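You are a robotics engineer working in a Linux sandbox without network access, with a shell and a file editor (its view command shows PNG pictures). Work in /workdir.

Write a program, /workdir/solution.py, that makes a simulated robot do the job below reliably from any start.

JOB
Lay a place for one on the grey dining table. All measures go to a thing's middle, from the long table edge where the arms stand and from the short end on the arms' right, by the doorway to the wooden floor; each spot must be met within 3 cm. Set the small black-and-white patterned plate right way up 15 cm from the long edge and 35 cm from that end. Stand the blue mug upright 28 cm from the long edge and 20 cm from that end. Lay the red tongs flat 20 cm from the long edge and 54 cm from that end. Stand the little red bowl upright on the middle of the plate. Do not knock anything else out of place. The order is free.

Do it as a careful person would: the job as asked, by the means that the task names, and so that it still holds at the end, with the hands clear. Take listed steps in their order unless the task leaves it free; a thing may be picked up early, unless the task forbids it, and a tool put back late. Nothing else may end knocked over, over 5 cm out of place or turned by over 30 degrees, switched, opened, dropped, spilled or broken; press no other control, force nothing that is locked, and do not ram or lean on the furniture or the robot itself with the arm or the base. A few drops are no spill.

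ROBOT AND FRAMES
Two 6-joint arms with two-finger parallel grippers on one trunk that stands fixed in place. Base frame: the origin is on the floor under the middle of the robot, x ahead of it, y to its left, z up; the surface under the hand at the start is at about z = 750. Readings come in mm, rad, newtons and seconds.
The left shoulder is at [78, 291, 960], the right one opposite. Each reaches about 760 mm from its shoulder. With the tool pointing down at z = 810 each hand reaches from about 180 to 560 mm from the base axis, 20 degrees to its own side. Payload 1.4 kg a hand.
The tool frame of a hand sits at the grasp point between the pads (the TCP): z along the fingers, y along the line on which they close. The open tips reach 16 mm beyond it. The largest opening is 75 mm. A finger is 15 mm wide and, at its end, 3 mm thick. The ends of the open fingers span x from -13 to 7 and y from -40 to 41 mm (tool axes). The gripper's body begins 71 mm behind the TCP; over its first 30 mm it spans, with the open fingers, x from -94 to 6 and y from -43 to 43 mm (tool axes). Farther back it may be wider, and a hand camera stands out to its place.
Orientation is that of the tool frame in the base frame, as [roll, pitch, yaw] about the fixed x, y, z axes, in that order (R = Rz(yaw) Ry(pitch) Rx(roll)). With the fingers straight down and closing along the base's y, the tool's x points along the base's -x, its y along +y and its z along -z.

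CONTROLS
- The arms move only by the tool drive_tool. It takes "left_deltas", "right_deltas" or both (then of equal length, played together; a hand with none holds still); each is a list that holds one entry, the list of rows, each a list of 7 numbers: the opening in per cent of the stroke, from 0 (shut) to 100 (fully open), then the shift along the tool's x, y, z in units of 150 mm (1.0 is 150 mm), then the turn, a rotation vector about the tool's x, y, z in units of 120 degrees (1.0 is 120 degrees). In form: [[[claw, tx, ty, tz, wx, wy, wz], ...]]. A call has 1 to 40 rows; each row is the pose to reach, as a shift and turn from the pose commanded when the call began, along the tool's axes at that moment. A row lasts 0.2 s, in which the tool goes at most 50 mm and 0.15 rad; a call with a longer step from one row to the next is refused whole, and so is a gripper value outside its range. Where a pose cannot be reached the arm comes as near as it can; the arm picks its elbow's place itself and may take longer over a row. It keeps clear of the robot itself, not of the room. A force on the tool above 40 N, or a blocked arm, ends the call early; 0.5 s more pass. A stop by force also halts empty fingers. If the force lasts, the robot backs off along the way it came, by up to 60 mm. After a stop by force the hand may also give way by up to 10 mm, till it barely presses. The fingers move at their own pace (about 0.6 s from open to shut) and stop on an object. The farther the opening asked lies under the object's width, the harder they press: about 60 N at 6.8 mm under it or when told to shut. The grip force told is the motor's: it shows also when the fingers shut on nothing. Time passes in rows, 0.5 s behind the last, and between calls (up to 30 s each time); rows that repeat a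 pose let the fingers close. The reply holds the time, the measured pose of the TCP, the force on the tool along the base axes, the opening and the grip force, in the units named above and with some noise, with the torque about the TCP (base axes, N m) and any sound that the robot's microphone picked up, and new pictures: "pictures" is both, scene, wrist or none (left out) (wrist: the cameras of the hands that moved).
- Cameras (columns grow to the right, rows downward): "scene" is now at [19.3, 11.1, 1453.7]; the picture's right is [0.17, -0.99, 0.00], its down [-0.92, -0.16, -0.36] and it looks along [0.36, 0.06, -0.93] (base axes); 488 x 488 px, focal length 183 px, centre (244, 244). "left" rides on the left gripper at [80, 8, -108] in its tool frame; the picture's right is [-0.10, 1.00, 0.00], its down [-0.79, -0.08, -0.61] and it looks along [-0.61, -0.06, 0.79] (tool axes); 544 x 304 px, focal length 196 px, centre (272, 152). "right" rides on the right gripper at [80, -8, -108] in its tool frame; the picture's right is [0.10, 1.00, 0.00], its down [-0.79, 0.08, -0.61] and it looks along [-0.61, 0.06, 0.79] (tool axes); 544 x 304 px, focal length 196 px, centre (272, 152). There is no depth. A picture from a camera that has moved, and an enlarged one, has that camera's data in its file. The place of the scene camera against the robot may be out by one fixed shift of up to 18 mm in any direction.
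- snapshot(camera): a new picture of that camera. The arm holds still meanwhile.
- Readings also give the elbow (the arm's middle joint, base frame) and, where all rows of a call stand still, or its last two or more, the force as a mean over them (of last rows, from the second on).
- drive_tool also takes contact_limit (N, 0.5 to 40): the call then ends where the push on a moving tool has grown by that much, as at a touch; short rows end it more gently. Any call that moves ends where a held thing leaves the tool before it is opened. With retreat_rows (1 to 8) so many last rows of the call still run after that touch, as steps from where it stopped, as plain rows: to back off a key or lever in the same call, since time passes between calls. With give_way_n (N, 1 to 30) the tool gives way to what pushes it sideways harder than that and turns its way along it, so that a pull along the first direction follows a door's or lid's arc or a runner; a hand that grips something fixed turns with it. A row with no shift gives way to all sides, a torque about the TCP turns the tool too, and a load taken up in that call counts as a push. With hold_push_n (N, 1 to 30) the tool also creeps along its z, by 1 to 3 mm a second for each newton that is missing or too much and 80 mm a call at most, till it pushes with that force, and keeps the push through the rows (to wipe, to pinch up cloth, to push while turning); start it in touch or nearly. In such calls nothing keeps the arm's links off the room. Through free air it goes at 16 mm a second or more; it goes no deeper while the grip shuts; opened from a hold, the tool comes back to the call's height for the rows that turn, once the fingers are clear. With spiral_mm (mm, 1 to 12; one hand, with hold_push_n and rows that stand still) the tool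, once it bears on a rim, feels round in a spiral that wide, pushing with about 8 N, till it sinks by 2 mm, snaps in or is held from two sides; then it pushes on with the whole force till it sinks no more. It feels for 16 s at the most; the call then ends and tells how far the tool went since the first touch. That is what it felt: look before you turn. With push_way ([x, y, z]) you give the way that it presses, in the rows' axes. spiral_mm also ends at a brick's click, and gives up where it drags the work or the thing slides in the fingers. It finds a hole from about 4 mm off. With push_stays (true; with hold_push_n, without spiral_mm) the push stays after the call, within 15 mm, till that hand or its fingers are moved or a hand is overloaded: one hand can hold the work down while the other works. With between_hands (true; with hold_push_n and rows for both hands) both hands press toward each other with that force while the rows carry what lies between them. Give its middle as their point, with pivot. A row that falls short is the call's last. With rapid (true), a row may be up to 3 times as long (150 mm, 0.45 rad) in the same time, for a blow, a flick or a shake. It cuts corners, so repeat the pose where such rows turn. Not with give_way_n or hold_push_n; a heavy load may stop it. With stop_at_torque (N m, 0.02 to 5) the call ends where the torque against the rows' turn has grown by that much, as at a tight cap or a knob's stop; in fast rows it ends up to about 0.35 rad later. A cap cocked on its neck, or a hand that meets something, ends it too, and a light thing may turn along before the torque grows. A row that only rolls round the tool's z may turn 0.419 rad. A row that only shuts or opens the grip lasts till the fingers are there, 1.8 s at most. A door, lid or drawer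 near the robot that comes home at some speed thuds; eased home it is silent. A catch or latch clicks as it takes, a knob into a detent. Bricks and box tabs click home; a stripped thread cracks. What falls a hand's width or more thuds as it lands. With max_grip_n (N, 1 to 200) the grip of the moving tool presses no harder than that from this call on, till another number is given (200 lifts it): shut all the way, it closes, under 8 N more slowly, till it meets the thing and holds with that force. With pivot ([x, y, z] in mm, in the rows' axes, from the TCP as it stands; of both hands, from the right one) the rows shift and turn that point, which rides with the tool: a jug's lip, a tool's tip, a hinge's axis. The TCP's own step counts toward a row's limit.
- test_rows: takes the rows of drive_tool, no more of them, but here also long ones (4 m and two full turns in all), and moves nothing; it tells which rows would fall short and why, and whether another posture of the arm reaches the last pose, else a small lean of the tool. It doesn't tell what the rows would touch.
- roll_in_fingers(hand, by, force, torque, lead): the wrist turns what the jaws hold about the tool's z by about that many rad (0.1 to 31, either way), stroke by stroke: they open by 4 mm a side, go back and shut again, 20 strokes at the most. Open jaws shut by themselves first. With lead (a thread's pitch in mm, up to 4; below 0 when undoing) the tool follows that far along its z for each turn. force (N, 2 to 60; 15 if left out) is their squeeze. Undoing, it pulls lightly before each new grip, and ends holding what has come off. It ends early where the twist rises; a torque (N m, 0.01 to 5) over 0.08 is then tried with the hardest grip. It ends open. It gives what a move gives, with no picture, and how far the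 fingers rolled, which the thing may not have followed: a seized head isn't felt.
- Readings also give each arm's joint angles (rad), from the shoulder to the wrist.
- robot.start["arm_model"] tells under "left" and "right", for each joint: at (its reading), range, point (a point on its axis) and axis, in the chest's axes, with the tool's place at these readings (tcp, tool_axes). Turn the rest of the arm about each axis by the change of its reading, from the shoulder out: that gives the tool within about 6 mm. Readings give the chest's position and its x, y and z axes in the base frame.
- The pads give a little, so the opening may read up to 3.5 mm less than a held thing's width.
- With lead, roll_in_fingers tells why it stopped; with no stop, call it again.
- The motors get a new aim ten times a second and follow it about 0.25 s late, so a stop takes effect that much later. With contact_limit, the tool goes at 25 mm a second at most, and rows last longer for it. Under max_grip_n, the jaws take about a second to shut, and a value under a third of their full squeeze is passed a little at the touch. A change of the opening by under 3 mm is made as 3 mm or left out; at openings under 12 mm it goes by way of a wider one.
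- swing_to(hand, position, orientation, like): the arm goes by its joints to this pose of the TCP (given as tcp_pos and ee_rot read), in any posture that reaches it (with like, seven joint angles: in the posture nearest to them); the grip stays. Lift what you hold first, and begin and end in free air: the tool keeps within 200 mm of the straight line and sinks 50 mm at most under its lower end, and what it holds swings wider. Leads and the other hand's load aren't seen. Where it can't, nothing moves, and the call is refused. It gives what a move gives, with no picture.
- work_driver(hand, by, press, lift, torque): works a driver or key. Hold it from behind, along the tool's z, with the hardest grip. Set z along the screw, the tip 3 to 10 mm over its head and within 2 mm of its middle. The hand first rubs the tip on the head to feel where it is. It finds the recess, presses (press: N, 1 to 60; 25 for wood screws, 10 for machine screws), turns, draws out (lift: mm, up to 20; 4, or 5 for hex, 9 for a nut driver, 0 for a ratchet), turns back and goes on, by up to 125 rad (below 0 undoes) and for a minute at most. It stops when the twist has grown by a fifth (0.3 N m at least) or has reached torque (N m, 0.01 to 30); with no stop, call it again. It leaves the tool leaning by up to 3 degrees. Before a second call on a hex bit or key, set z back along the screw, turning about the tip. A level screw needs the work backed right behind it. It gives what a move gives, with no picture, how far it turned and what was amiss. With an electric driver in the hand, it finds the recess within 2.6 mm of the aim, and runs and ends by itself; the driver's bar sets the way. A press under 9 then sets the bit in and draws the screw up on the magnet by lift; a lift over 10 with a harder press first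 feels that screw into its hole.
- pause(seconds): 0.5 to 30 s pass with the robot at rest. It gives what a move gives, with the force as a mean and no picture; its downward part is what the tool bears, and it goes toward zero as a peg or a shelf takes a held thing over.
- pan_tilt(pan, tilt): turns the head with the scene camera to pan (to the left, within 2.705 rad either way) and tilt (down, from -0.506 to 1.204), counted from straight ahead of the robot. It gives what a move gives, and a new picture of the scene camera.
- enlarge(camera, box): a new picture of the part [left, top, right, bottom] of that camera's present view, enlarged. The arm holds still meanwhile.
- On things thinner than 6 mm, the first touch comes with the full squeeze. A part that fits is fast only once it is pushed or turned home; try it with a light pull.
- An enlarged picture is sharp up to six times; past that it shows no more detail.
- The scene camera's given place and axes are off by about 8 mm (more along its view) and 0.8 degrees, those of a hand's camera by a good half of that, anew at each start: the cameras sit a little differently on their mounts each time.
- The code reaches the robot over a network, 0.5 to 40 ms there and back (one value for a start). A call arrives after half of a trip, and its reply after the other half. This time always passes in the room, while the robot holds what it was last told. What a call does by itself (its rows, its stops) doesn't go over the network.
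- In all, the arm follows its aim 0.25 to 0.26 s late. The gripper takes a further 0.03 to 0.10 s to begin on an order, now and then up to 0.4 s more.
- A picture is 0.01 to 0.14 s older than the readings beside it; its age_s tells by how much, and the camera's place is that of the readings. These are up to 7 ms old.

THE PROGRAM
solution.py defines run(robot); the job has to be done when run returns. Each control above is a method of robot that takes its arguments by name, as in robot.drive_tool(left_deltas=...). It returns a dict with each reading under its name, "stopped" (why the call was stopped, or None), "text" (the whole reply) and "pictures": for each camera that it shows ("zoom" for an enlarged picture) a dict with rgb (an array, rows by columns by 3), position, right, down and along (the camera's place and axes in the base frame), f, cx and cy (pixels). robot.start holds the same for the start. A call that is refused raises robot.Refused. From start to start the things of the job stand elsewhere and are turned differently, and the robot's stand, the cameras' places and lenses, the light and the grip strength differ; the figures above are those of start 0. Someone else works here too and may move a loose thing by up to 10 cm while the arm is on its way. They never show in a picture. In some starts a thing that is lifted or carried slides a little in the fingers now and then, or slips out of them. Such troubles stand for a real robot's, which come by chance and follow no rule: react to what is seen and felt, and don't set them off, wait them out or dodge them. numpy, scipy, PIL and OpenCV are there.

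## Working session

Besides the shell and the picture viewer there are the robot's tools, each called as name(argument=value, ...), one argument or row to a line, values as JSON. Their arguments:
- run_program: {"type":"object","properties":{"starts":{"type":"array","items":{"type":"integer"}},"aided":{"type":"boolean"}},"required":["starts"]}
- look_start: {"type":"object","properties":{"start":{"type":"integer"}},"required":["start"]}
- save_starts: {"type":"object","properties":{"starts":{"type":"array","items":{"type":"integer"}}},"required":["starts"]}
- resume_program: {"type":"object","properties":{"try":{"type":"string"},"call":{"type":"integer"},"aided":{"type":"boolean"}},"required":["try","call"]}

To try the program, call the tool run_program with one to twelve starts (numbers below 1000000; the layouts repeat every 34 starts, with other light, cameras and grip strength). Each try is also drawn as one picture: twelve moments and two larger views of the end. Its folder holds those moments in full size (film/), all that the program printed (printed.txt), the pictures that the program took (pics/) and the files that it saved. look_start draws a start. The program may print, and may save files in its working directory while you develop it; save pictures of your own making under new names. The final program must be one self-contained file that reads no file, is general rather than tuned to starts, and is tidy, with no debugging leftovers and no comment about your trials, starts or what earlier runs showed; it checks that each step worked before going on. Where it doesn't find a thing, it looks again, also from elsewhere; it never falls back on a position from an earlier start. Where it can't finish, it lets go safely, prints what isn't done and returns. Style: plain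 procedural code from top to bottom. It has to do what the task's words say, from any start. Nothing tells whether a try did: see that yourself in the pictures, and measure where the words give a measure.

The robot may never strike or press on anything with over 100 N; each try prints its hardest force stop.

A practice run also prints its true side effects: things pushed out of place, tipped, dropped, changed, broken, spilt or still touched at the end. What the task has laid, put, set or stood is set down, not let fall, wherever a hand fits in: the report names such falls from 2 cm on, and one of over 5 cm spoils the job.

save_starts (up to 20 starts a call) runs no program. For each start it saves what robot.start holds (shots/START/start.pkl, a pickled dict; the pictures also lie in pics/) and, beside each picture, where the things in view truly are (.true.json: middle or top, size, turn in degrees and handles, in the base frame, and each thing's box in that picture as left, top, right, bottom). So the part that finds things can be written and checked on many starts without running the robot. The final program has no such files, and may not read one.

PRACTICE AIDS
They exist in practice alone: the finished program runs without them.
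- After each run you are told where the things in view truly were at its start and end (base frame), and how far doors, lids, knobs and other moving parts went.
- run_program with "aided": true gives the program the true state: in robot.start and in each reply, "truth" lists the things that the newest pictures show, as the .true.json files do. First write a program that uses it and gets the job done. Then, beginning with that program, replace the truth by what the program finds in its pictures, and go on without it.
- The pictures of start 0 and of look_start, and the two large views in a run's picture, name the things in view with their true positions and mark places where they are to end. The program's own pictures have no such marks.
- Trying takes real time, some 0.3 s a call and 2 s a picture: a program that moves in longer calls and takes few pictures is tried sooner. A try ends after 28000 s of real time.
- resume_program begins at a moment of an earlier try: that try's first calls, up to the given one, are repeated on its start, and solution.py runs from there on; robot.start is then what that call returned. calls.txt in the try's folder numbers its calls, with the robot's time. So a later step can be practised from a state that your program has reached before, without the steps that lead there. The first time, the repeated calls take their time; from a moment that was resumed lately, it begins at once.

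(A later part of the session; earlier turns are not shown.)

View /workdir/pics/m0.png

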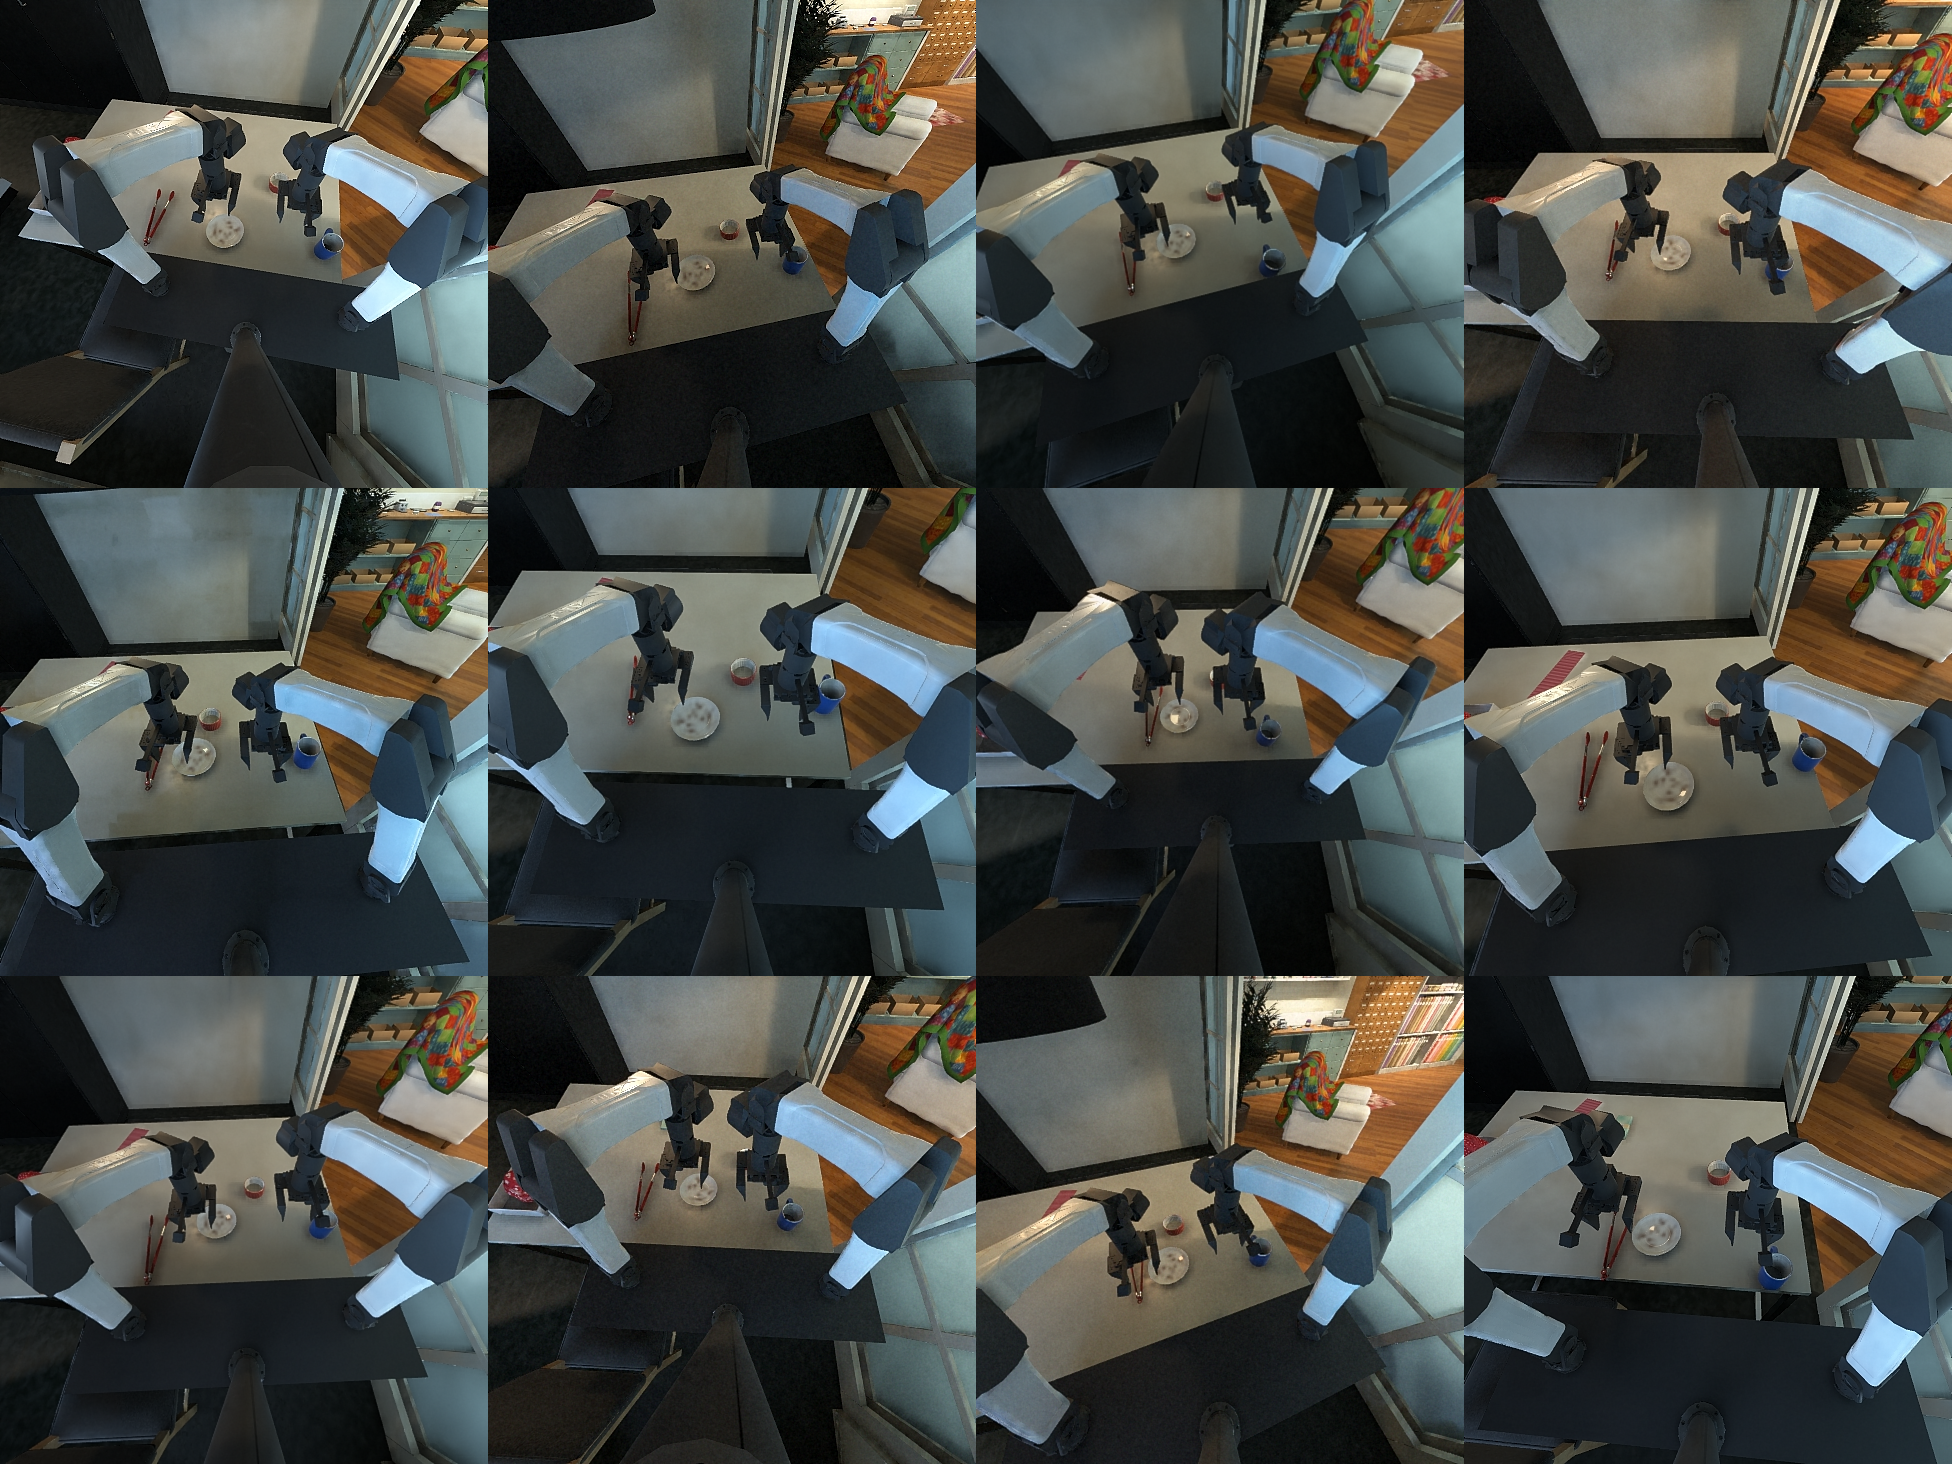

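```bash
cd /workdir; cat > solution.py <<'E'
import numpy as np, pickle
from scipy.spatial.transform import Rotation as Rot
def run(robot):
    S=robot.start
    print(S.get('truth'))
    cmd={h:(np.array(S[h+'_tcp_pos']),Rot.from_euler('xyz',S[h+'_ee_rot']).as_matrix()) for h in('left','right')}
    def move(h,p,R,g=100,pic='none'):
        p0,R0=cmd[h]; p=np.array(p,float)
        d=R0.T@(p-p0); w=Rot.from_matrix(R0.T@R).as_rotvec()
        n=int(max(1,np.ceil(np.linalg.norm(d)/35),np.ceil(np.linalg.norm(w)/0.13)))
        rows=[[g,*(d*k/n/150),*(w*k/n/(2*np.pi/3))] for k in list(range(1,n+1))+[n,n]]
        r=robot.drive_tool(**{h+'_deltas':[rows]},pictures=pic)
        cmd[h]=(p,R)
        print(h,p,r['text']); return r
    D=np.diag([-1.,1,-1])
    def rz(a): return Rot.from_euler('z',a,degrees=True).as_matrix()
    def ry(a): return Rot.from_euler('y',a,degrees=True).as_matrix()
    r=move('left',[250,520,1050],rz(45)@D)
    r=move('right',[250,-400,1050],rz(-20)@D)
    r=robot.pan_tilt(pan=0,tilt=1.1)
    print(r['text'])
    c=r['pictures']['scene']
    for t in S['truth'] if isinstance(S['truth'],list) else S['truth']['things']:
        if t['name']=='dining table': continue
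        v=np.array(t['centre'])-c['position']
        u=c['cx']+c['f']*(v@c['right'])/(v@c['along']); w=c['cy']+c['f']*(v@c['down'])/(v@c['along'])
        z=robot.enlarge(camera='scene',box=[int(u-40),int(w-40),int(u+40),int(w+40)])
        print(z['text'],{k:(v if k!='rgb' else v.shape) for k,v in z['pictures']['zoom'].items()})
    z=robot.enlarge(camera='scene',box=[100,120,380,320])
    print(z['text'],{k:(v if k!='rgb' else v.shape) for k,v in z['pictures']['zoom'].items()})
    r=move('left',[334,200,950],D)
    r=move('left',[334,150,860],D,pic='wrist')
    r=move('left',[334,150,950],D)
    r=move('left',[380,470,870],D,pic='wrist')
    r=move('left',[300,330,950],ry(35)@D,pic='both')
    r=move('right',[331,-264,1000],D)
    r=move('right',[331,-264,900],D,pic='wrist')
    r=move('right',[331,-264,1000],D)
    r=move('right',[560,-60,900],ry(-20)@D,pic='both')
E
```

```text
(no output)
```

run_program(
  starts=[0],
  aided=true,
)

```text
start 0: the program ran to its end; ended at 24 s after 17 calls; force stops 0; side effects: none; picture: runs/004_start0/film.png
truly, at the start (base frame, mm): side plate middle [334.0, 150.0, 758.0], turned 3.0 degrees; dining table middle [638.0, 340.0, 375.0], turned 0.0 degrees; mug middle [331.0, -264.0, 797.0], turned 0.0 degrees; tongs middle [358.0, 473.0, 765.0], turned 0.0 degrees; ramekin middle [611.0, -49.0, 773.0], turned -73.0 degrees
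truly, at the end (base frame, mm): side plate middle [334.0, 150.0, 758.0], turned 3.0 degrees; dining table middle [638.0, 340.0, 375.0], turned 0.0 degrees; mug middle [405.0, -196.0, 797.0], turned 2.0 degrees; tongs middle [358.0, 473.0, 765.0], turned 0.0 degrees; ramekin middle [611.0, -49.0, 773.0], turned -73.0 degrees
.02]
left_finger_gap: 75.0
left_grip_force: 0.0
left_joint angles: [0.117, 0.518, 0.0, 1.606, 1.524, 1.593, -0.023]
left_elbow: [210.0, 282.0, 1189.1]
right_tcp_pos: [336.5, -218.7, 888.1]
right_ee_rot: [3.138, 0.014, -3.091]
right_ft_force: [-0.5, -1.3, 2.2]
right_mean force: [0.26, -0.82, 1.59]
right_torque: [0.04, 0.02, 0.04]
right_finger_gap: 75.0
right_grip_force: 0.0
right_joint angles: [0.255, 0.269, 0.0, 1.888, 0.97, 1.571, 0.204]
right_elbow: [147.0, -277.1, 1215.0]
right joints allow a turn about the tool's z of: [1.92, -2.443]
chest position: [-0.0, 0.0, 959.9]
chest axes: [[1.0, 0.0, 0.0], [0.0, 1.0, 0.0], [0.0, 0.0, 1.0]]
head pan, tilt: [0.0, 1.1]
right [ 331. -264. 1000.] time: 21.6
left_tcp_pos: [294.9, 277.2, 923.0]
left_ee_rot: [3.131, -0.506, 2.999]
left_ft_force: [-2.4, 0.8, -0.2]
left_mean force: [-2.61, 0.99, -0.56]
left_torque: [0.04, -0.04, -0.04]
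left_finger_gap: 75.0
left_grip_force: 0.1
left_joint angles: [0.117, 0.518, 0.0, 1.606, 1.524, 1.593, -0.023]
left_elbow: [210.0, 282.0, 1189.1]
right_tcp_pos: [332.0, -218.8, 980.0]
right_ee_rot: [-3.14, -0.012, -3.091]
right_ft_force: [-1.5, -0.8, -3.1]
right_mean force: [-1.1, -1.04, -2.1]
right_torque: [0.04, 0.02, 0.07]
right_finger_gap: 75.0
right_grip_force: 0.0
right_joint angles: [0.258, 0.218, 0.0, 1.583, 1.351, 1.571, 0.208]
right_elbow: [135.0, -279.9, 1217.9]
right joints allow a turn about the tool's z of: [1.92, -2.443]
chest position: [-0.0, 0.0, 959.9]
chest axes: [[1.0, 0.0, 0.0], [0.0, 1.0, 0.0], [0.0, 0.0, 1.0]]
head pan, tilt: [0.0, 1.1]
right [560. -60. 900.] time: 23.9
left_tcp_pos: [295.0, 277.2, 923.0]
left_ee_rot: [3.131, -0.506, 2.999]
left_ft_force: [-1.9, 0.8, 0.5]
left_torque: [-0.02, -0.02, -0.03]
left_finger_gap: 75.0
left_grip_force: 0.0
left_joint angles: [0.117, 0.518, 0.0, 1.604, 1.524, 1.593, -0.023]
left_elbow: [210.0, 282.0, 1189.1]
right_tcp_pos: [516.8, -43.4, 897.6]
right_ee_rot: [-3.134, 0.279, -3.089]
right_ft_force: [1.4, 0.1, 0.6]
right_torque: [0.01, 0.09, 0.03]
right_finger_gap: 75.0
right_grip_force: 0.1
right_joint angles: [0.517, 1.183, 0.0, 0.297, 1.414, 1.7, 0.449]
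right_elbow: [290.1, -168.9, 1060.2]
right hand out of reach, approached as far as the arm can: row 9 (row 9: the arm can't take that pose from this posture; short by 18.0 mm and 0.017 rad)
right joints allow a turn about the tool's z of: [1.571, 0.0]
chest position: [-0.0, 0.0, 959.9]
chest axes: [[1.0, 0.0, 0.0], [0.0, 1.0, 0.0], [0.0, 0.0, 1.0]]
head pan, tilt: [0.0, 1.1]
```

```bash
cd /workdir; ls -R runs/004_start0; cat runs/004_start0/calls.txt; head -c 9000 runs/004_start0/printed.txt | grep -v -e chest -e elbow -e grip_force -e torque
```

```text
runs/004_start0:
calls.txt
film
film.png
pics
printed.txt
solution.py

runs/004_start0/film:
00_0s.png
01_0s.png
02_6s.png
03_6s.png
04_12s.png
05_12s.png
06_17s.png
07_17s.png
08_24s.png
09_24s.png
10_24s.png
11_24s.png

runs/004_start0/pics:
000_left.json
000_left.png
000_right.json
000_right.png
000_scene.json
000_scene.png
003_scene.json
003_scene.png
004_zoom.json
004_zoom.png
005_zoom.json
005_zoom.png
006_zoom.json
006_zoom.png
007_zoom.json
007_zoom.png
008_zoom.json
008_zoom.png
010_left.json
010_left.png
013_left.json
013_left.png
014_left.json
014_left.png
014_scene.json
014_scene.png
016_right.json
016_right.png
018_right.json
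018_right.png
018_scene.json
018_scene.png
1 2.5 s drive_tool
2 4.8 s drive_tool
3 6.0 s pan_tilt
4 6.0 s enlarge
5 6.0 s enlarge
6 6.0 s enlarge
7 6.0 s enlarge
8 6.0 s enlarge
9 9.0 s drive_tool
10 10.5 s drive_tool
11 12.0 s drive_tool
12 14.9 s drive_tool
13 16.6 s drive_tool
14 18.5 s drive_tool
15 20.0 s drive_tool
16 21.6 s drive_tool
17 23.9 s drive_tool
[{'name': 'side plate', 'centre': [334.0, 150.0, 758.0], 'size': [160.0, 158.0, 16.0], 'yaw': 3.0, 'tilt': 0, 'foot_top_z': [750.0, 766.0]}, {'name': 'dining table', 'centre': [638.0, 340.0, 375.0], 'size': [935.0, 1360.0, 750.0], 'yaw': 0.0, 'tilt': 0, 'foot_top_z': [0.0, 750.0]}, {'name': 'mug', 'centre': [331.0, -264.0, 797.0], 'size': [116.0, 78.0, 95.0], 'yaw': 0.0, 'tilt': 0, 'foot_top_z': [750.0, 845.0], 'handles': [[385.0, -264.0, 805.0]]}, {'name': 'tongs', 'centre': [358.0, 473.0, 765.0], 'size': [269.0, 45.0, 30.0], 'yaw': 0.0, 'tilt': 0, 'foot_top_z': [750.0, 780.0], 'handles': [[326.0, 458.0, 765.0]]}, {'name': 'ramekin', 'centre': [611.0, -49.0, 773.0], 'size': [90.0, 88.0, 46.0], 'yaw': -73.0, 'tilt': 0, 'foot_top_z': [750.0, 796.0]}]
left [ 250.  520. 1050.] time: 2.5
left_tcp_pos: [258.0, 453.1, 1033.6]
left_ee_rot: [3.131, 0.012, -2.494]
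left_ft_force: [-3.2, -2.3, -2.5]
left_finger_gap: 75.0
left_joint angles: [-0.649, 0.091, 0.0, 1.513, 1.524, 1.581, -0.002]
left hand out of reach, approached as far as the arm can: row 10 (row 10: joint 4 at its end (1 is at the shoulder); short by 35.0 mm and 0.07 rad)
right_tcp_pos: [317.9, -98.1, 952.4]
right_ee_rot: [-3.131, -0.003, -3.138]
right_ft_force: [-1.0, 0.9, -0.7]
right_finger_gap: 75.0
right_joint angles: [0.592, 0.361, 0.0, 1.506, 1.281, 1.578, 0.588]
left joints allow a turn about the tool's z of: [2.094, -2.094]
head pan, tilt: [0.169, 1.201]
right [ 250. -400. 1050.] time: 4.8
left_tcp_pos: [258.1, 453.2, 1033.7]
left_ee_rot: [3.131, 0.014, -2.494]
left_ft_force: [-2.7, -2.2, -1.8]
left_finger_gap: 75.0
left_joint angles: [-0.649, 0.091, 0.0, 1.513, 1.524, 1.581, -0.002]
right_tcp_pos: [260.2, -359.4, 1031.7]
right_ee_rot: [-3.133, -0.002, 2.833]
right_ft_force: [2.1, 0.3, 0.8]
right_finger_gap: 75.0
right_joint angles: [-0.286, -0.054, 0.0, 1.672, 1.525, 1.58, 0.023]
right hand out of reach, approached as far as the arm can: row 9 (row 9: joint 4 at its end (1 is at the shoulder); short by 12.0 mm and 0.017 rad)
right joints allow a turn about the tool's z of: [1.047, -1.047]
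head pan, tilt: [0.169, 1.201]
time: 6.0
left_tcp_pos: [258.1, 453.2, 1033.7]
left_ee_rot: [3.131, 0.014, -2.494]
left_ft_force: [-2.5, -2.0, -2.2]
left_finger_gap: 75.0
left_joint angles: [-0.651, 0.091, 0.0, 1.513, 1.524, 1.581, -0.002]
right_tcp_pos: [260.1, -359.4, 1031.7]
right_ee_rot: [-3.133, -0.002, 2.835]
right_ft_force: [1.4, 0.4, 0.1]
right_finger_gap: 75.0
right_joint angles: [-0.286, -0.054, 0.0, 1.672, 1.525, 1.58, 0.023]
head pan, tilt: [0.0, 1.1]
6.10 times; it has an f, cx and cy of its own {'position': array([  30.1,    0. , 1460.9]), 'right': array([ 0., -1.,  0.]), 'down': array([-0.8909,  0.    , -0.4543]), 'along': array([ 0.4543,  0.    , -0.8909]), 'f': 1114.5, 'cx': 463.6, 'cy': 176.9, 'age_s': 0.05, 'rgb': (488, 488, 3)}
6.10 times; it has an f, cx and cy of its own {'position': array([  30.1,    0. , 1460.9]), 'right': array([ 0., -1.,  0.]), 'down': array([-0.8909,  0.    , -0.4543]), 'along': array([ 0.4543,  0.    , -0.8909]), 'f': 1114.5, 'cx': -158.6, 'cy': 195.2, 'age_s': 0.036, 'rgb': (488, 488, 3)}
6.10 times; it has an f, cx and cy of its own {'position': array([  30.1,    0. , 1460.9]), 'right': array([ 0., -1.,  0.]), 'down': array([-0.8909,  0.    , -0.4543]), 'along': array([ 0.4543,  0.    , -0.8909]), 'f': 1114.5, 'cx': 933.3, 'cy': 213.5, 'age_s': 0.046, 'rgb': (488, 488, 3)}
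6.10 times; it has an f, cx and cy of its own {'position': array([  30.1,    0. , 1460.9]), 'right': array([ 0., -1.,  0.]), 'down': array([-0.8908,  0.    , -0.4543]), 'along': array([ 0.4543,  0.    , -0.8908]), 'f': 1114.5, 'cx': 183.0, 'cy': 506.3, 'age_s': 0.023, 'rgb': (488, 488, 3)}
1.74 times; it has an f, cx and cy of its own {'position': array([  30.1,    0. , 1460.9]), 'right': array([ 0., -1.,  0.]), 'down': array([-0.8908,  0.    , -0.4543]), 'along': array([ 0.4543,  0.    , -0.8908]), 'f': 318.4, 'cx': 251.0, 'cy': 285.8, 'age_s': 0.043, 'rgb': (488, 488, 3)}
left [334. 200. 950.] time: 9.0
left_tcp_pos: [294.7, 125.7, 934.1]
left_ee_rot: [-3.141, 0.002, 2.998]
left_ft_force: [-3.4, 2.6, -0.5]
left_mean force: [-4.38, 2.64, -1.62]
left_finger_gap: 75.0
left_joint angles: [0.576, 0.241, 0.0, 1.738, 1.161, 1.571, 0.433]
right_tcp_pos: [259.9, -359.6, 1031.9]
right_ee_rot: [-3.133, -0.004, 2.836]
right_ft_force: [1.2, 1.5, -1.8]
right_mean force: [0.47, 0.77, -1.46]
right_finger_gap: 75.0
right_joint angles: [-0.286, -0.054, 0.0, 1.672, 1.527, 1.58, 0.019]
left joints allow a turn about the tool's z of: [2.618, -1.571]
head pan, tilt: [0.0, 1.1]
left [334. 150. 860.] time: 10.5
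left_tcp_pos: [291.8, 73.8, 848.3]
left_ee_rot: [-3.136, 0.011, 2.998]
left_ft_force: [0.0, 1.0, 1.9]
left_mean force: [-0.22, 1.22, 1.34]
left_finger_gap: 75.0
left_joint angles: [0.702, 0.433, 0.0, 1.831, 0.866, 1.573, 0.559]
right_tcp_pos: [259.9, -359.6, 1032.0]
right_ee_rot: [-3.133, -0.002, 2.836]
right_ft_force: [1.4, -0.1, -0.7]
right_mean force: [0.68, 0.64, -1.5]
right_finger_gap: 75.0
right_joint angles: [-0.286, -0.054, 0.0, 1.672, 1.527, 1.58, 0.019]
left joints allow a turn about the tool's z of: [2.793, -1.396]
head pan, tilt: [0.0, 1.1]
left [334. 150. 950.] time: 12.0
left_tcp_pos: [287.7, 76.5, 928.7]
left_ee_rot: [3.133, -0.014, 2.998]
left_ft_force: [-0.2, 0.4, -0.9]
left_mean force: [0.37, 1.01, -2.03]
left_finger_gap: 75.0
left_joint angles: [0.703, 0.349, 0.0, 1.62, 1.189, 1.573, 0.559]
right_tcp_pos: [260.0, -359.6, 1032.0]
right_ee_rot: [-3.133, -0.002, 2.836]
right_ft_force: [0.1, 0.7, -0.8]
right_mean force: [0.64, 0.61, -1.61]
right_finger_gap: 75.0
right_joint angles: [-0.286, -0.054, 0.0, 1.672, 1.527, 1.58, 0.019]
left joints allow a turn about the tool's z of: [2.793, -1.396]
head pan, tilt: [0.0, 1.1]
left [380. 470. 870.] time: 14.9
left_tcp_pos: [375.4, 386.1, 858.0]
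left_ee_rot: [3.126, -0.002, 3.002]
left_ft_force: [-4.2, -1.7, -0.6]
left_mean force: [-4.49, -1.11, 0.08]
left_finger_gap: 75.0
left_joint angles: [-0.213, 0.45, 0.0, 1.766, 0.922, 1.587, -0.351]
right_tcp_pos: [260.0, -359.6, 1032.2]
right_ee_rot: [-3.133, -0.002, 2.836]
right_ft_force: [0.6, 1.0, -1.5]
right_mean force: [0.35, 0.5, -1.44]
right_finger_gap: 75.0
right_joint angles: [-0.286, -0.054, 0.0, 1.672, 1.527, 1.58, 0.019]
left joints allow a turn about the tool's z of: [1.745, -2.443]
head pan, tilt: [0.0, 1.1]
left [300. 330. 950.] time: 16.6
left_tcp_pos: [294.8, 277.3, 923.0]
left_ee_rot: [3.131, -0.506, 2.999]
left_ft_force: [-2.4, 0.2, 0.3]
left_finger_gap: 75.0
left_joint angles: [0.117, 0.518, 0.0, 1.606, 1.524, 1.593, -0.023]
left hand out of reach, approached as far as the arm can: row 6 (row 6: joint 4 at its end (1 is at the shoulder); short by 27.0 mm and 0.087 rad)
right_tcp_pos: [260.0, -359.7, 1032.2]
right_ee_rot: [-3.133, -0.002, 2.835]
right_ft_force: [0.5, 1.0, -1.6]
right_finger_gap: 75.0
r
```

View /workdir/runs/004_start0/film.png

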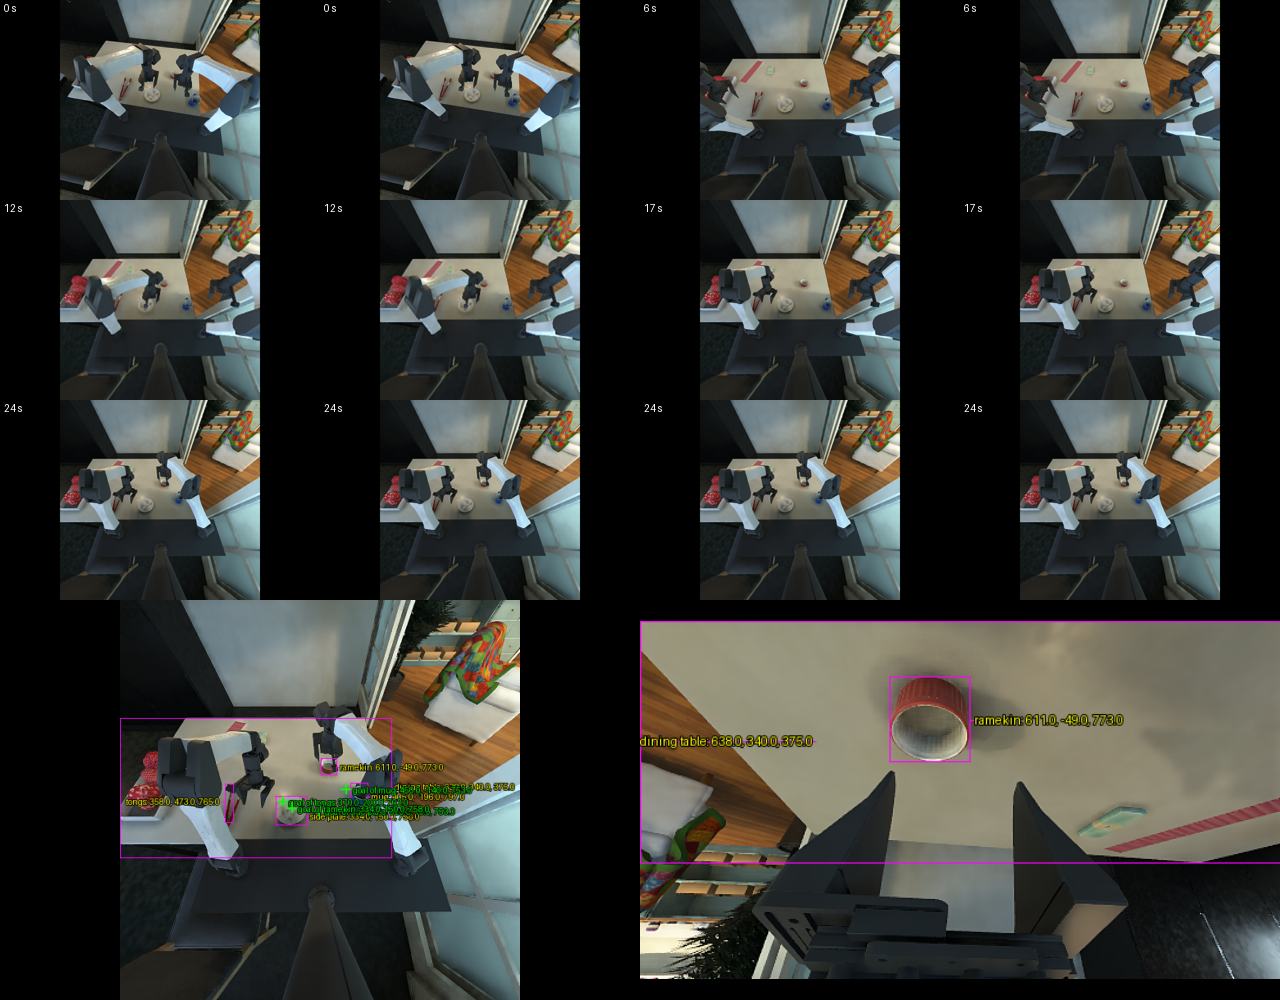

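```bash
cd /workdir; cat > mont.py <<'E'
import sys
from PIL import Image, ImageDraw
out=sys.argv[1]; n=int(sys.argv[2]); fs=sys.argv[3:]
ims=[Image.open(f).convert('RGB') for f in fs]
w=max(i.width for i in ims); h=max(i.height for i in ims)
M=Image.new('RGB',(w*n,h*((len(ims)+n-1)//n)))
for k,i in enumerate(ims):
    M.paste(i,(k%n*w,k//n*h)); ImageDraw.Draw(M).text((k%n*w+2,k//n*h+2),fs[k].split('/')[-1],fill=(255,255,0))
M.save(out)
E
python3 mont.py pics/a.png 3 runs/004_start0/pics/00[3-8]*.png; python3 mont.py pics/b.png 2 runs/004_start0/pics/01*_{left,right}.png
```

```text
(no output)
```

View /workdir/pics/a.png

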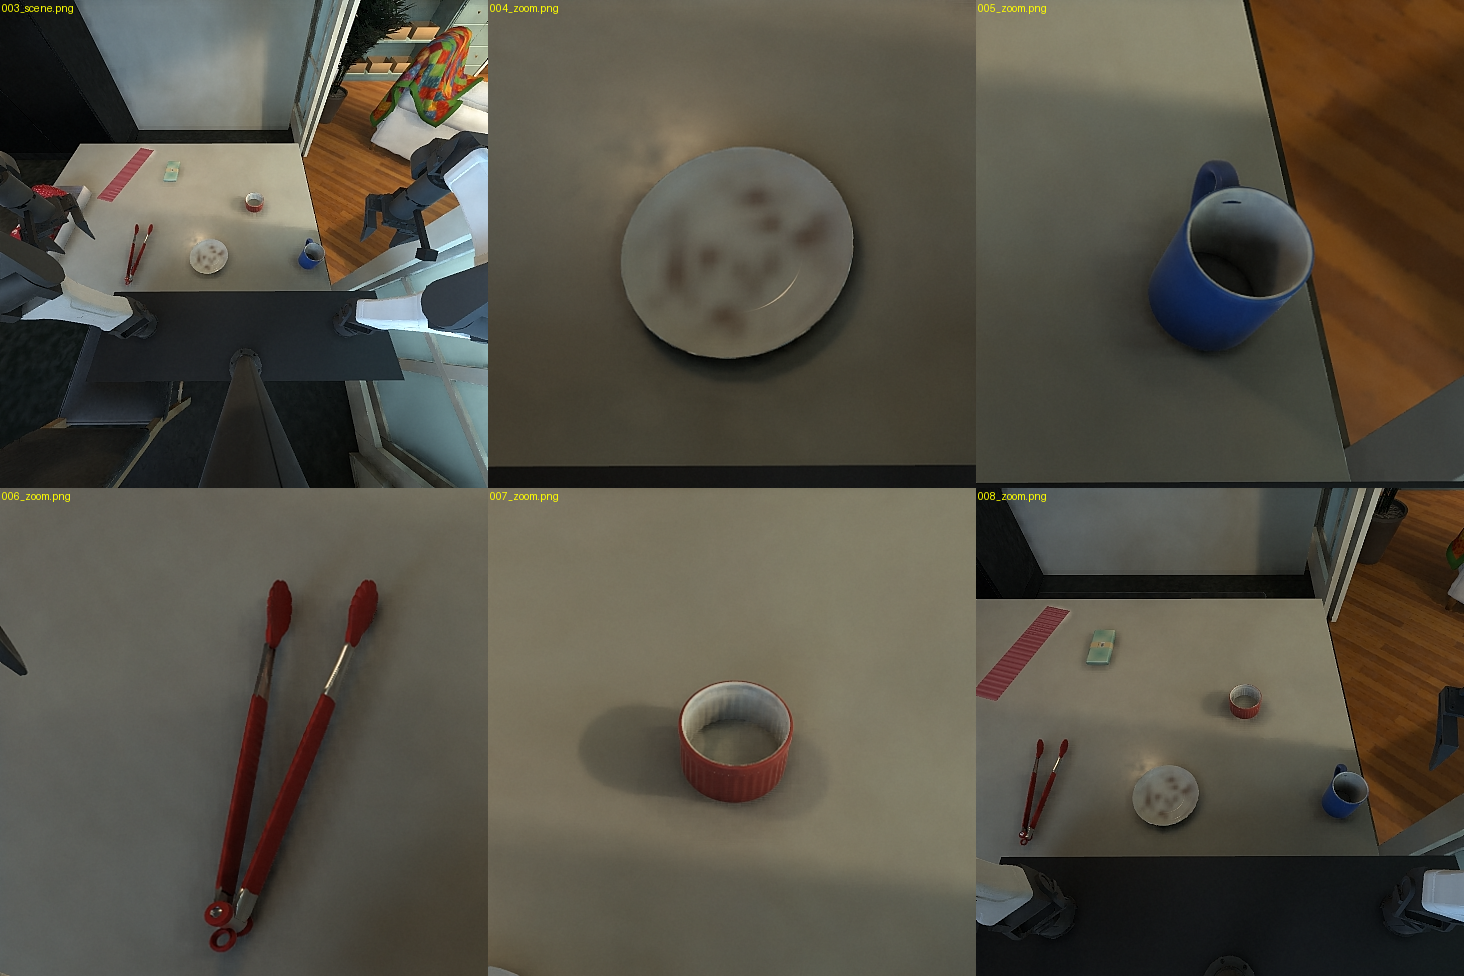

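View /workdir/pics/b.png

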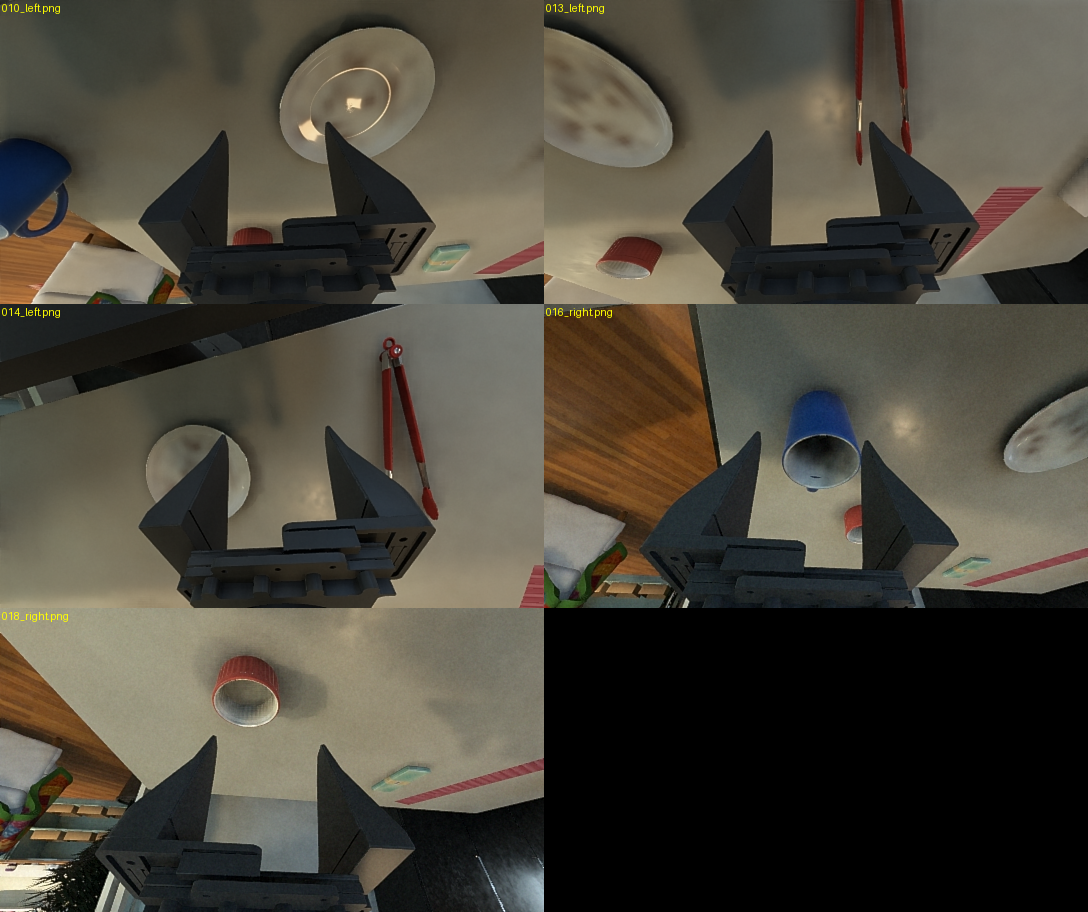

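```bash
cd /workdir; cat > k0.py <<'E'
import numpy as np,pickle
from scipy.spatial.transform import Rotation as Rot
np.set_printoptions(precision=3,suppress=True,linewidth=150)
def zero(m):
    P=np.array(m['point']);A=np.array(m['axis']);tcp=np.array(m['tcp']);T=np.array(m['tool_axes']).T
    ref=[0,0,0,0,0,np.pi/2,0]
    for j in range(6,-1,-1):
        if j==2: continue
        R=Rot.from_rotvec(A[j]/np.linalg.norm(A[j])*(ref[j]-m['at'][j])).as_matrix()
        for k in range(j+1,7): P[k]=P[j]+R@(P[k]-P[j]);A[k]=R@A[k]
        tcp=P[j]+R@(tcp-P[j]);T=R@T
    return P,A,tcp,T
for s in (0,5):
  d=pickle.load(open(f'shots/{s}/start.pkl','rb'))
  for h in('left','right'):
    P,A,tcp,T=zero(d['arm_model'][h]); print(h,'\n',np.c_[P,A],tcp,'\n',T, d['arm_model'][h]['range'])
for s in range(0,34,3):
  d=pickle.load(open(f'shots/{s}/start.pkl','rb'))
  c=d['pictures']['scene'];print(d['head pan, tilt'],c['position'],c['along'],c['f'],d['chest position'])
  for h in('left','right'):
    c=d['pictures'][h];R=Rot.from_euler('xyz',d[h+'_ee_rot']).as_matrix()
    print('   ',R.T@(c['position']-d[h+'_tcp_pos']),R.T@c['along'],R.T@c['right'])
E
python3 k0.py
```

```text
left 
 [[ 60.    300.    -40.9     0.      0.     -1.   ]
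 [ 80.041 299.989   0.      0.      1.      0.   ]
 [ 80.041 299.989   0.      0.      0.      0.   ]
 [ 80.008 299.927 263.997   0.      1.      0.   ]
 [ 20.06  300.053 509.039   0.      1.      0.   ]
 [-19.41  299.978 582.98   -1.      0.      0.   ]
 [ 20.091 300.051 618.341  -0.      0.     -1.   ]] [ 64.082 300.036 749.347] 
 [[ 1.  0.  0.]
 [-0.  1. -0.]
 [-0. -0.  1.]] [[-2.58309, 3.01942], [-1.53589, 2.05949], [0.0, 0.0], [0.03491, 3.05433], [-1.53589, 1.53589], [0.03491, 3.10669], [-2.05949, 2.05949]]
right 
 [[  60.    -300.     -40.9      0.       0.       1.   ]
 [  80.025 -299.976    0.      -0.       1.       0.   ]
 [  80.025 -299.976    0.       0.       0.       0.   ]
 [  80.006 -300.003  264.019   -0.       1.      -0.   ]
 [  19.984 -300.016  508.993   -0.       1.      -0.   ]
 [ -19.537 -300.053  583.072    1.       0.       0.   ]
 [  19.976 -300.053  618.298   -0.      -0.       1.   ]] [  64.02  -300.038  749.359] 
 [[ 1. -0. -0.]
 [-0.  1. -0.]
 [ 0.  0.  1.]] [[-2.58309, 3.01942], [-1.53589, 2.05949], [0.0, 0.0], [0.03491, 3.05433], [-1.53589, 1.53589], [0.03491, 3.10669], [-2.05949, 2.05949]]
left 
 [[ 60.    300.    -40.9     0.      0.     -1.   ]
 [ 80.026 299.936   0.     -0.      1.      0.   ]
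 [ 80.026 299.936   0.      0.      0.      0.   ]
 [ 80.009 299.938 263.939  -0.      1.      0.   ]
 [ 19.981 299.998 508.951  -0.      1.      0.   ]
 [-19.537 299.977 582.93   -1.     -0.     -0.   ]
 [ 19.924 299.961 618.251   0.     -0.     -1.   ]] [ 63.91  300.049 749.256] 
 [[ 1.  0. -0.]
 [-0.  1.  0.]
 [ 0. -0.  1.]] [[-2.58309, 3.01942], [-1.53589, 2.05949], [0.0, 0.0], [0.03491, 3.05433], [-1.53589, 1.53589], [0.03491, 3.10669], [-2.05949, 2.05949]]
right 
 [[  60.    -300.     -40.9      0.       0.       1.   ]
 [  79.949 -299.987    0.       0.       1.       0.   ]
 [  79.949 -299.987    0.       0.       0.       0.   ]
 [  80.038 -299.987  263.979    0.       1.      -0.   ]
 [  20.004 -300.012  508.973    0.       1.      -0.   ]
 [ -19.447 -300.018  583.038    1.      -0.      -0.   ]
 [  20.026 -300.002  618.275    0.      -0.       1.   ]] [  64.089 -300.037  749.326] 
 [[ 1. -0.  0.]
 [ 0.  1. -0.]
 [-0.  0.  1.]] [[-2.58309, 3.01942], [-1.53589, 2.05949], [0.0, 0.0], [0.03491, 3.05433], [-1.53589, 1.53589], [0.03491, 3.10669], [-2.05949, 2.05949]]
[0.169, 1.201] [  19.3   11.1 1453.7] [ 0.357  0.061 -0.932] 182.7 [-0.0, 0.0, 959.9]
    [  79.674    7.682 -107.651] [-0.608 -0.06   0.792] [-0.097  0.995  0.001]
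    [  79.747   -7.638 -107.4  ] [-0.609  0.06   0.791] [0.099 0.995 0.001]
[0.005, 1.0] [  39.     0.4 1468.7] [ 0.54   0.003 -0.842] 206.0 [0.0, 0.0, 960.0]
    [  80.259    7.536 -107.762] [-0.609 -0.059  0.791] [-0.098  0.995 -0.001]
    [  79.575   -7.583 -107.648] [-0.609  0.06   0.791] [ 0.097  0.995 -0.001]
[-0.04, 1.201] [  20.2   -2.6 1453.7] [ 0.362 -0.014 -0.932] 187.5 [0.0, -0.1, 960.1]
    [  79.856    8.104 -107.717] [-0.609 -0.06   0.791] [-0.097  0.995  0.   ]
    [  79.782   -8.212 -107.365] [-0.609  0.06   0.791] [ 0.098  0.995 -0.   ]
[0.042, 1.187] [  21.5    2.8 1454.5] [ 0.375  0.015 -0.927] 190.2 [0.0, 0.1, 960.2]
    [  79.429    7.8   -107.473] [-0.609 -0.059  0.791] [-0.097  0.995 -0.001]
    [  80.114   -7.532 -107.686] [-0.609  0.06   0.791] [0.099 0.995 0.001]
[-0.288, 1.201] [  17.5  -18.9 1453.6] [ 0.347 -0.103 -0.932] 201.0 [0.1, 0.0, 959.8]
    [  79.925    8.138 -107.537] [-0.609 -0.061  0.791] [-0.098  0.995  0.001]
    [  79.93    -8.149 -107.614] [-0.609  0.059  0.791] [0.097 0.995 0.001]
[-0.005, 0.934] [  44.5   -0.5 1474.6] [ 0.595 -0.003 -0.804] 183.7 [0.1, -0.1, 960.0]
    [  79.812    7.974 -107.457] [-0.609 -0.06   0.791] [-0.097  0.995  0.   ]
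    [  79.663   -7.901 -107.473] [-0.608  0.059  0.792] [0.099 0.995 0.001]
[-0.182, 0.941] [  42.5  -16.3 1474. ] [ 0.579 -0.106 -0.808] 217.6 [0.0, 0.2, 960.0]
    [  79.82     7.931 -107.607] [-0.61  -0.059  0.79 ] [-0.097  0.995 -0.   ]
    [  77.714   -7.672 -105.27 ] [-0.61   0.061  0.79 ] [ 0.098  0.995 -0.001]
[-0.082, 1.175] [  22.6   -5.7 1455.3] [ 0.385 -0.032 -0.923] 235.4 [-0.0, -0.1, 960.1]
    [  79.974    8.275 -107.857] [-0.61  -0.061  0.79 ] [-0.097  0.995  0.002]
    [  80.01    -8.039 -107.396] [-0.611  0.059  0.79 ] [0.098 0.995 0.002]
[-0.145, 0.951] [  42.2  -12.9 1473. ] [ 0.574 -0.084 -0.815] 229.8 [0.1, -0.1, 959.9]
    [  80.135    7.816 -107.836] [-0.61  -0.059  0.79 ] [-0.098  0.995 -0.001]
    [  79.725   -7.631 -107.443] [-0.61   0.061  0.79 ] [0.099 0.995 0.   ]
[-0.112, 1.155] [  24.3   -7.8 1456.7] [ 0.402 -0.045 -0.915] 248.7 [0.0, -0.2, 960.0]
    [  79.637    7.671 -107.806] [-0.609 -0.058  0.791] [-0.098  0.995 -0.002]
    [  79.815   -7.814 -107.416] [-0.609  0.059  0.791] [ 0.097  0.995 -0.   ]
[-0.002, 1.134] [  26.8   -0.1 1458.1] [ 0.422 -0.    -0.906] 221.3 [0.1, 0.1, 960.0]
    [  79.858    8.15  -107.657] [-0.61 -0.06  0.79] [-0.098  0.995  0.   ]
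    [  79.894   -8.082 -107.188] [-0.61  0.06  0.79] [ 0.097  0.995 -0.   ]
[-0.049, 1.154] [  24.7   -3.5 1456.7] [ 0.404 -0.02  -0.914] 223.1 [0.2, 0.1, 959.9]
    [  80.118    7.558 -107.564] [-0.609 -0.06   0.791] [-0.099  0.995 -0.001]
    [  79.544   -7.865 -107.537] [-0.609  0.059  0.791] [0.097 0.995 0.001]
```

```bash
mkdir -p /workdir/dev; cd /workdir; cat > dev/base.py <<'E'
import numpy as np, pickle, cv2
from scipy.spatial.transform import Rotation as Rot
np.set_printoptions(precision=1,suppress=True,linewidth=170)
HANDS=('left','right')
BASE={'left':np.array([60.,300,960]),'right':np.array([60.,-300,960])}
LO=np.array([-2.58,-1.535,0.035,-1.535,-1.535,-2.059]); HI=np.array([2.58,2.059,3.054,1.535,1.535,2.059])
def rx(a): c,s=np.cos(a),np.sin(a); return np.array([[1,0,0],[0,c,-s],[0,s,c]])
def ry(a): c,s=np.cos(a),np.sin(a); return np.array([[c,0,s],[0,1,0],[-s,0,c]])
def rz(a): c,s=np.cos(a),np.sin(a); return np.array([[c,-s,0],[s,c,0],[0,0,1]])
def fk(h,q):
    R=rz(q[0]); p=BASE[h]+R@[20,0,0]
    R=R@ry(q[1]); p=p+R@[0,0,264]
    R=R@ry(q[2]); p=p+R@[-60,0,245]
    R=R@ry(q[3]); p=p+R@[0,0,74]
    R=R@rx(q[4])@rz(q[5])
    return p+R@[44,0,166.3],R
def ik(h,p,R):
    w=p-R@[44,0,166.3]-BASE[h]
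    q0=np.arctan2(w[1],w[0]); M=rz(-q0)@R
    phi=np.arctan2(M[0,2],M[2,2])%(2*np.pi); q4=-np.arcsin(M[1,2]); q5=np.arctan2(M[1,0],M[1,1])
    a=np.hypot(w[0],w[1])-20-74*np.sin(phi); b=w[2]-74*np.cos(phi)
    L=np.hypot(60,245); c=(a*a+b*b-264**2-L*L)/(2*264*L)
    if abs(c)>1: return None
    e=np.arccos(c); q2=e+np.arctan2(60,245)
    q1=np.arctan2(a,b)-np.arctan2(L*np.sin(e),264+L*np.cos(e))
    q=np.array([q0,q1,q2,phi-q1-q2,q4,q5])
    return q if (q>LO).all() and (q<HI).all() else None
def jq(h,r):
    j=r[h+'_joint angles']; s=-1 if h=='left' else 1
    return np.array([s*j[0],j[1],j[3],j[4],s*(j[5]-np.pi/2),s*j[6]])
def pose(r,h): return np.array(r[h+'_tcp_pos']),Rot.from_euler('xyz',r[h+'_ee_rot']).as_matrix()
def tool(az,lean=0,roll=0):
    return rz(np.radians(az))@ry(np.pi-np.radians(lean))@rz(np.radians(roll))
def truth(r):
    return {t['name']:t for t in r['truth']}
E
cat > dev/e1.py <<'E'
def run(robot):
    S=robot.start; T=truth(S); log=[]
    tb=T['dining table']['centre']; near=tb[0]-467.5; right=tb[1]-680
    def keep(tag,r,**k):
        log.append(dict(tag=tag,r={a:b for a,b in r.items()},**k))
    def swing(h,p,R,pic=True,tag=''):
        p=np.array(p,float)
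        if ik(h,p,R) is None: print('no ik',tag); return
        try: r=robot.swing_to(hand=h,position=list(p),orientation=list(Rot.from_matrix(R).as_euler('xyz')))
        except robot.Refused as e: print('refused',tag,e); return
        pm,Rm=pose(r,h)
        print(tag,h,p,'off',pm-p,'rot',np.degrees(Rot.from_matrix(Rm@R.T).as_rotvec()),'dq',np.degrees(jq(h,r)-ik(h,p,R)),r[h+'_ft_force'],r['time'])
        if pic:
            s=robot.snapshot(camera=h); keep(tag,dict(r,**s),h=h,cmd=(p,R))
    keep('start',S)
    PL=fk('left',[0.7,0.0,1.6,1.45,0,0]); PR=fk('right',[-0.4,0,1.6,1.45,0,0])
    swing('left',*PL,tag='park'); swing('right',*PR,tag='park')
    r=robot.pan_tilt(pan=0,tilt=1.1); keep('scene',r)
    c=r['pictures']['scene']
    def px(P):
        v=np.array(P)-c['position']
        return np.array([c['cx']+c['f']*(v@c['right'])/(v@c['along']), c['cy']+c['f']*(v@c['down'])/(v@c['along'])])
    T.update(truth(r))
    for n in ('side plate','mug','tongs','ramekin'):
        u,w=px(T[n]['centre']); k=45
        keep('zoom '+n,robot.enlarge(camera='scene',box=[int(u-k),int(w-k),int(u+k),int(w+k)]))
    u,w=px([520,60,750]); k=int(c['f']*0.75)
    keep('zoom all',robot.enlarge(camera='scene',box=[int(u-k),int(w-k),int(u+k),int(w+k)]))
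    pl=np.array(T['side plate']['centre']); rk=np.array(T['ramekin']['centre'])
    for i,(dx,dy,z,az,lean,roll) in enumerate([(0,0,960,-20,0,0),(0,0,960,-20,0,60),(0,0,960,-20,0,-60),(-20,0,900,-20,-25,0),(-80,40,900,-25,30,0),(-90,40,860,-25,45,80),(-20,0,960,-20,0,0)]):
        swing('left',[pl[0]+dx,pl[1]+dy,z],tool(az,lean,roll),tag=f'L{i}')
    swing('left',*PL,tag='park')
    for i,(p,az,lean,roll) in enumerate([([400,-100,980],20,0,0),([360,-130,920],20,-20,0),([rk[0]-90,rk[1]-40,920],25,35,0),([rk[0]-40,rk[1]-20,870],25,40,0),([pl[0]-40,pl[1]-40,920],45,20,0),([400,-100,980],20,0,0)]):
        swing('right',p,tool(az,lean,roll),tag=f'R{i}')
    pickle.dump(log,open('log.pkl','wb'))
E
cat > dev/t.py <<'E'
exec(open('/workdir/dev/base.py').read())
d=pickle.load(open('/workdir/shots/3/start.pkl','rb'))
for h in HANDS:
    q=jq(h,d);p,R=fk(h,q);print(p-pose(d,h)[0],np.abs(R-pose(d,h)[1]).max(),(ik(h,p,R)-q)*1000)
print(tool(0),fk('left',[0.7,0.0,1.6,1.45,0,0]),fk('right',[-0.4,0.0,1.6,1.45,0,0]))
E
python3 dev/t.py; cat dev/base.py dev/e1.py > solution.py
```

```text
[-0.1  0.2  0. ] 0.0015937798770824466 [ 0. -0.  0. -0.  0.  0.]
[0.  0.4 0.1] 0.0012590239710680844 [-0.  0.  0. -0. -0. -0.]
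[[-1.  0.  0.]
 [ 0.  1.  0.]
 [-0.  0. -1.]] (array([ 247.2,  457.7, 1033.5]), array([[-0.8, -0.6,  0.1],
       [-0.6,  0.8,  0.1],
       [-0.1,  0. , -1. ]])) (array([ 285.5, -395.3, 1033.5]), array([[-0.9,  0.4,  0.1],
       [ 0.4,  0.9, -0. ],
       [-0.1,  0. , -1. ]]))
```

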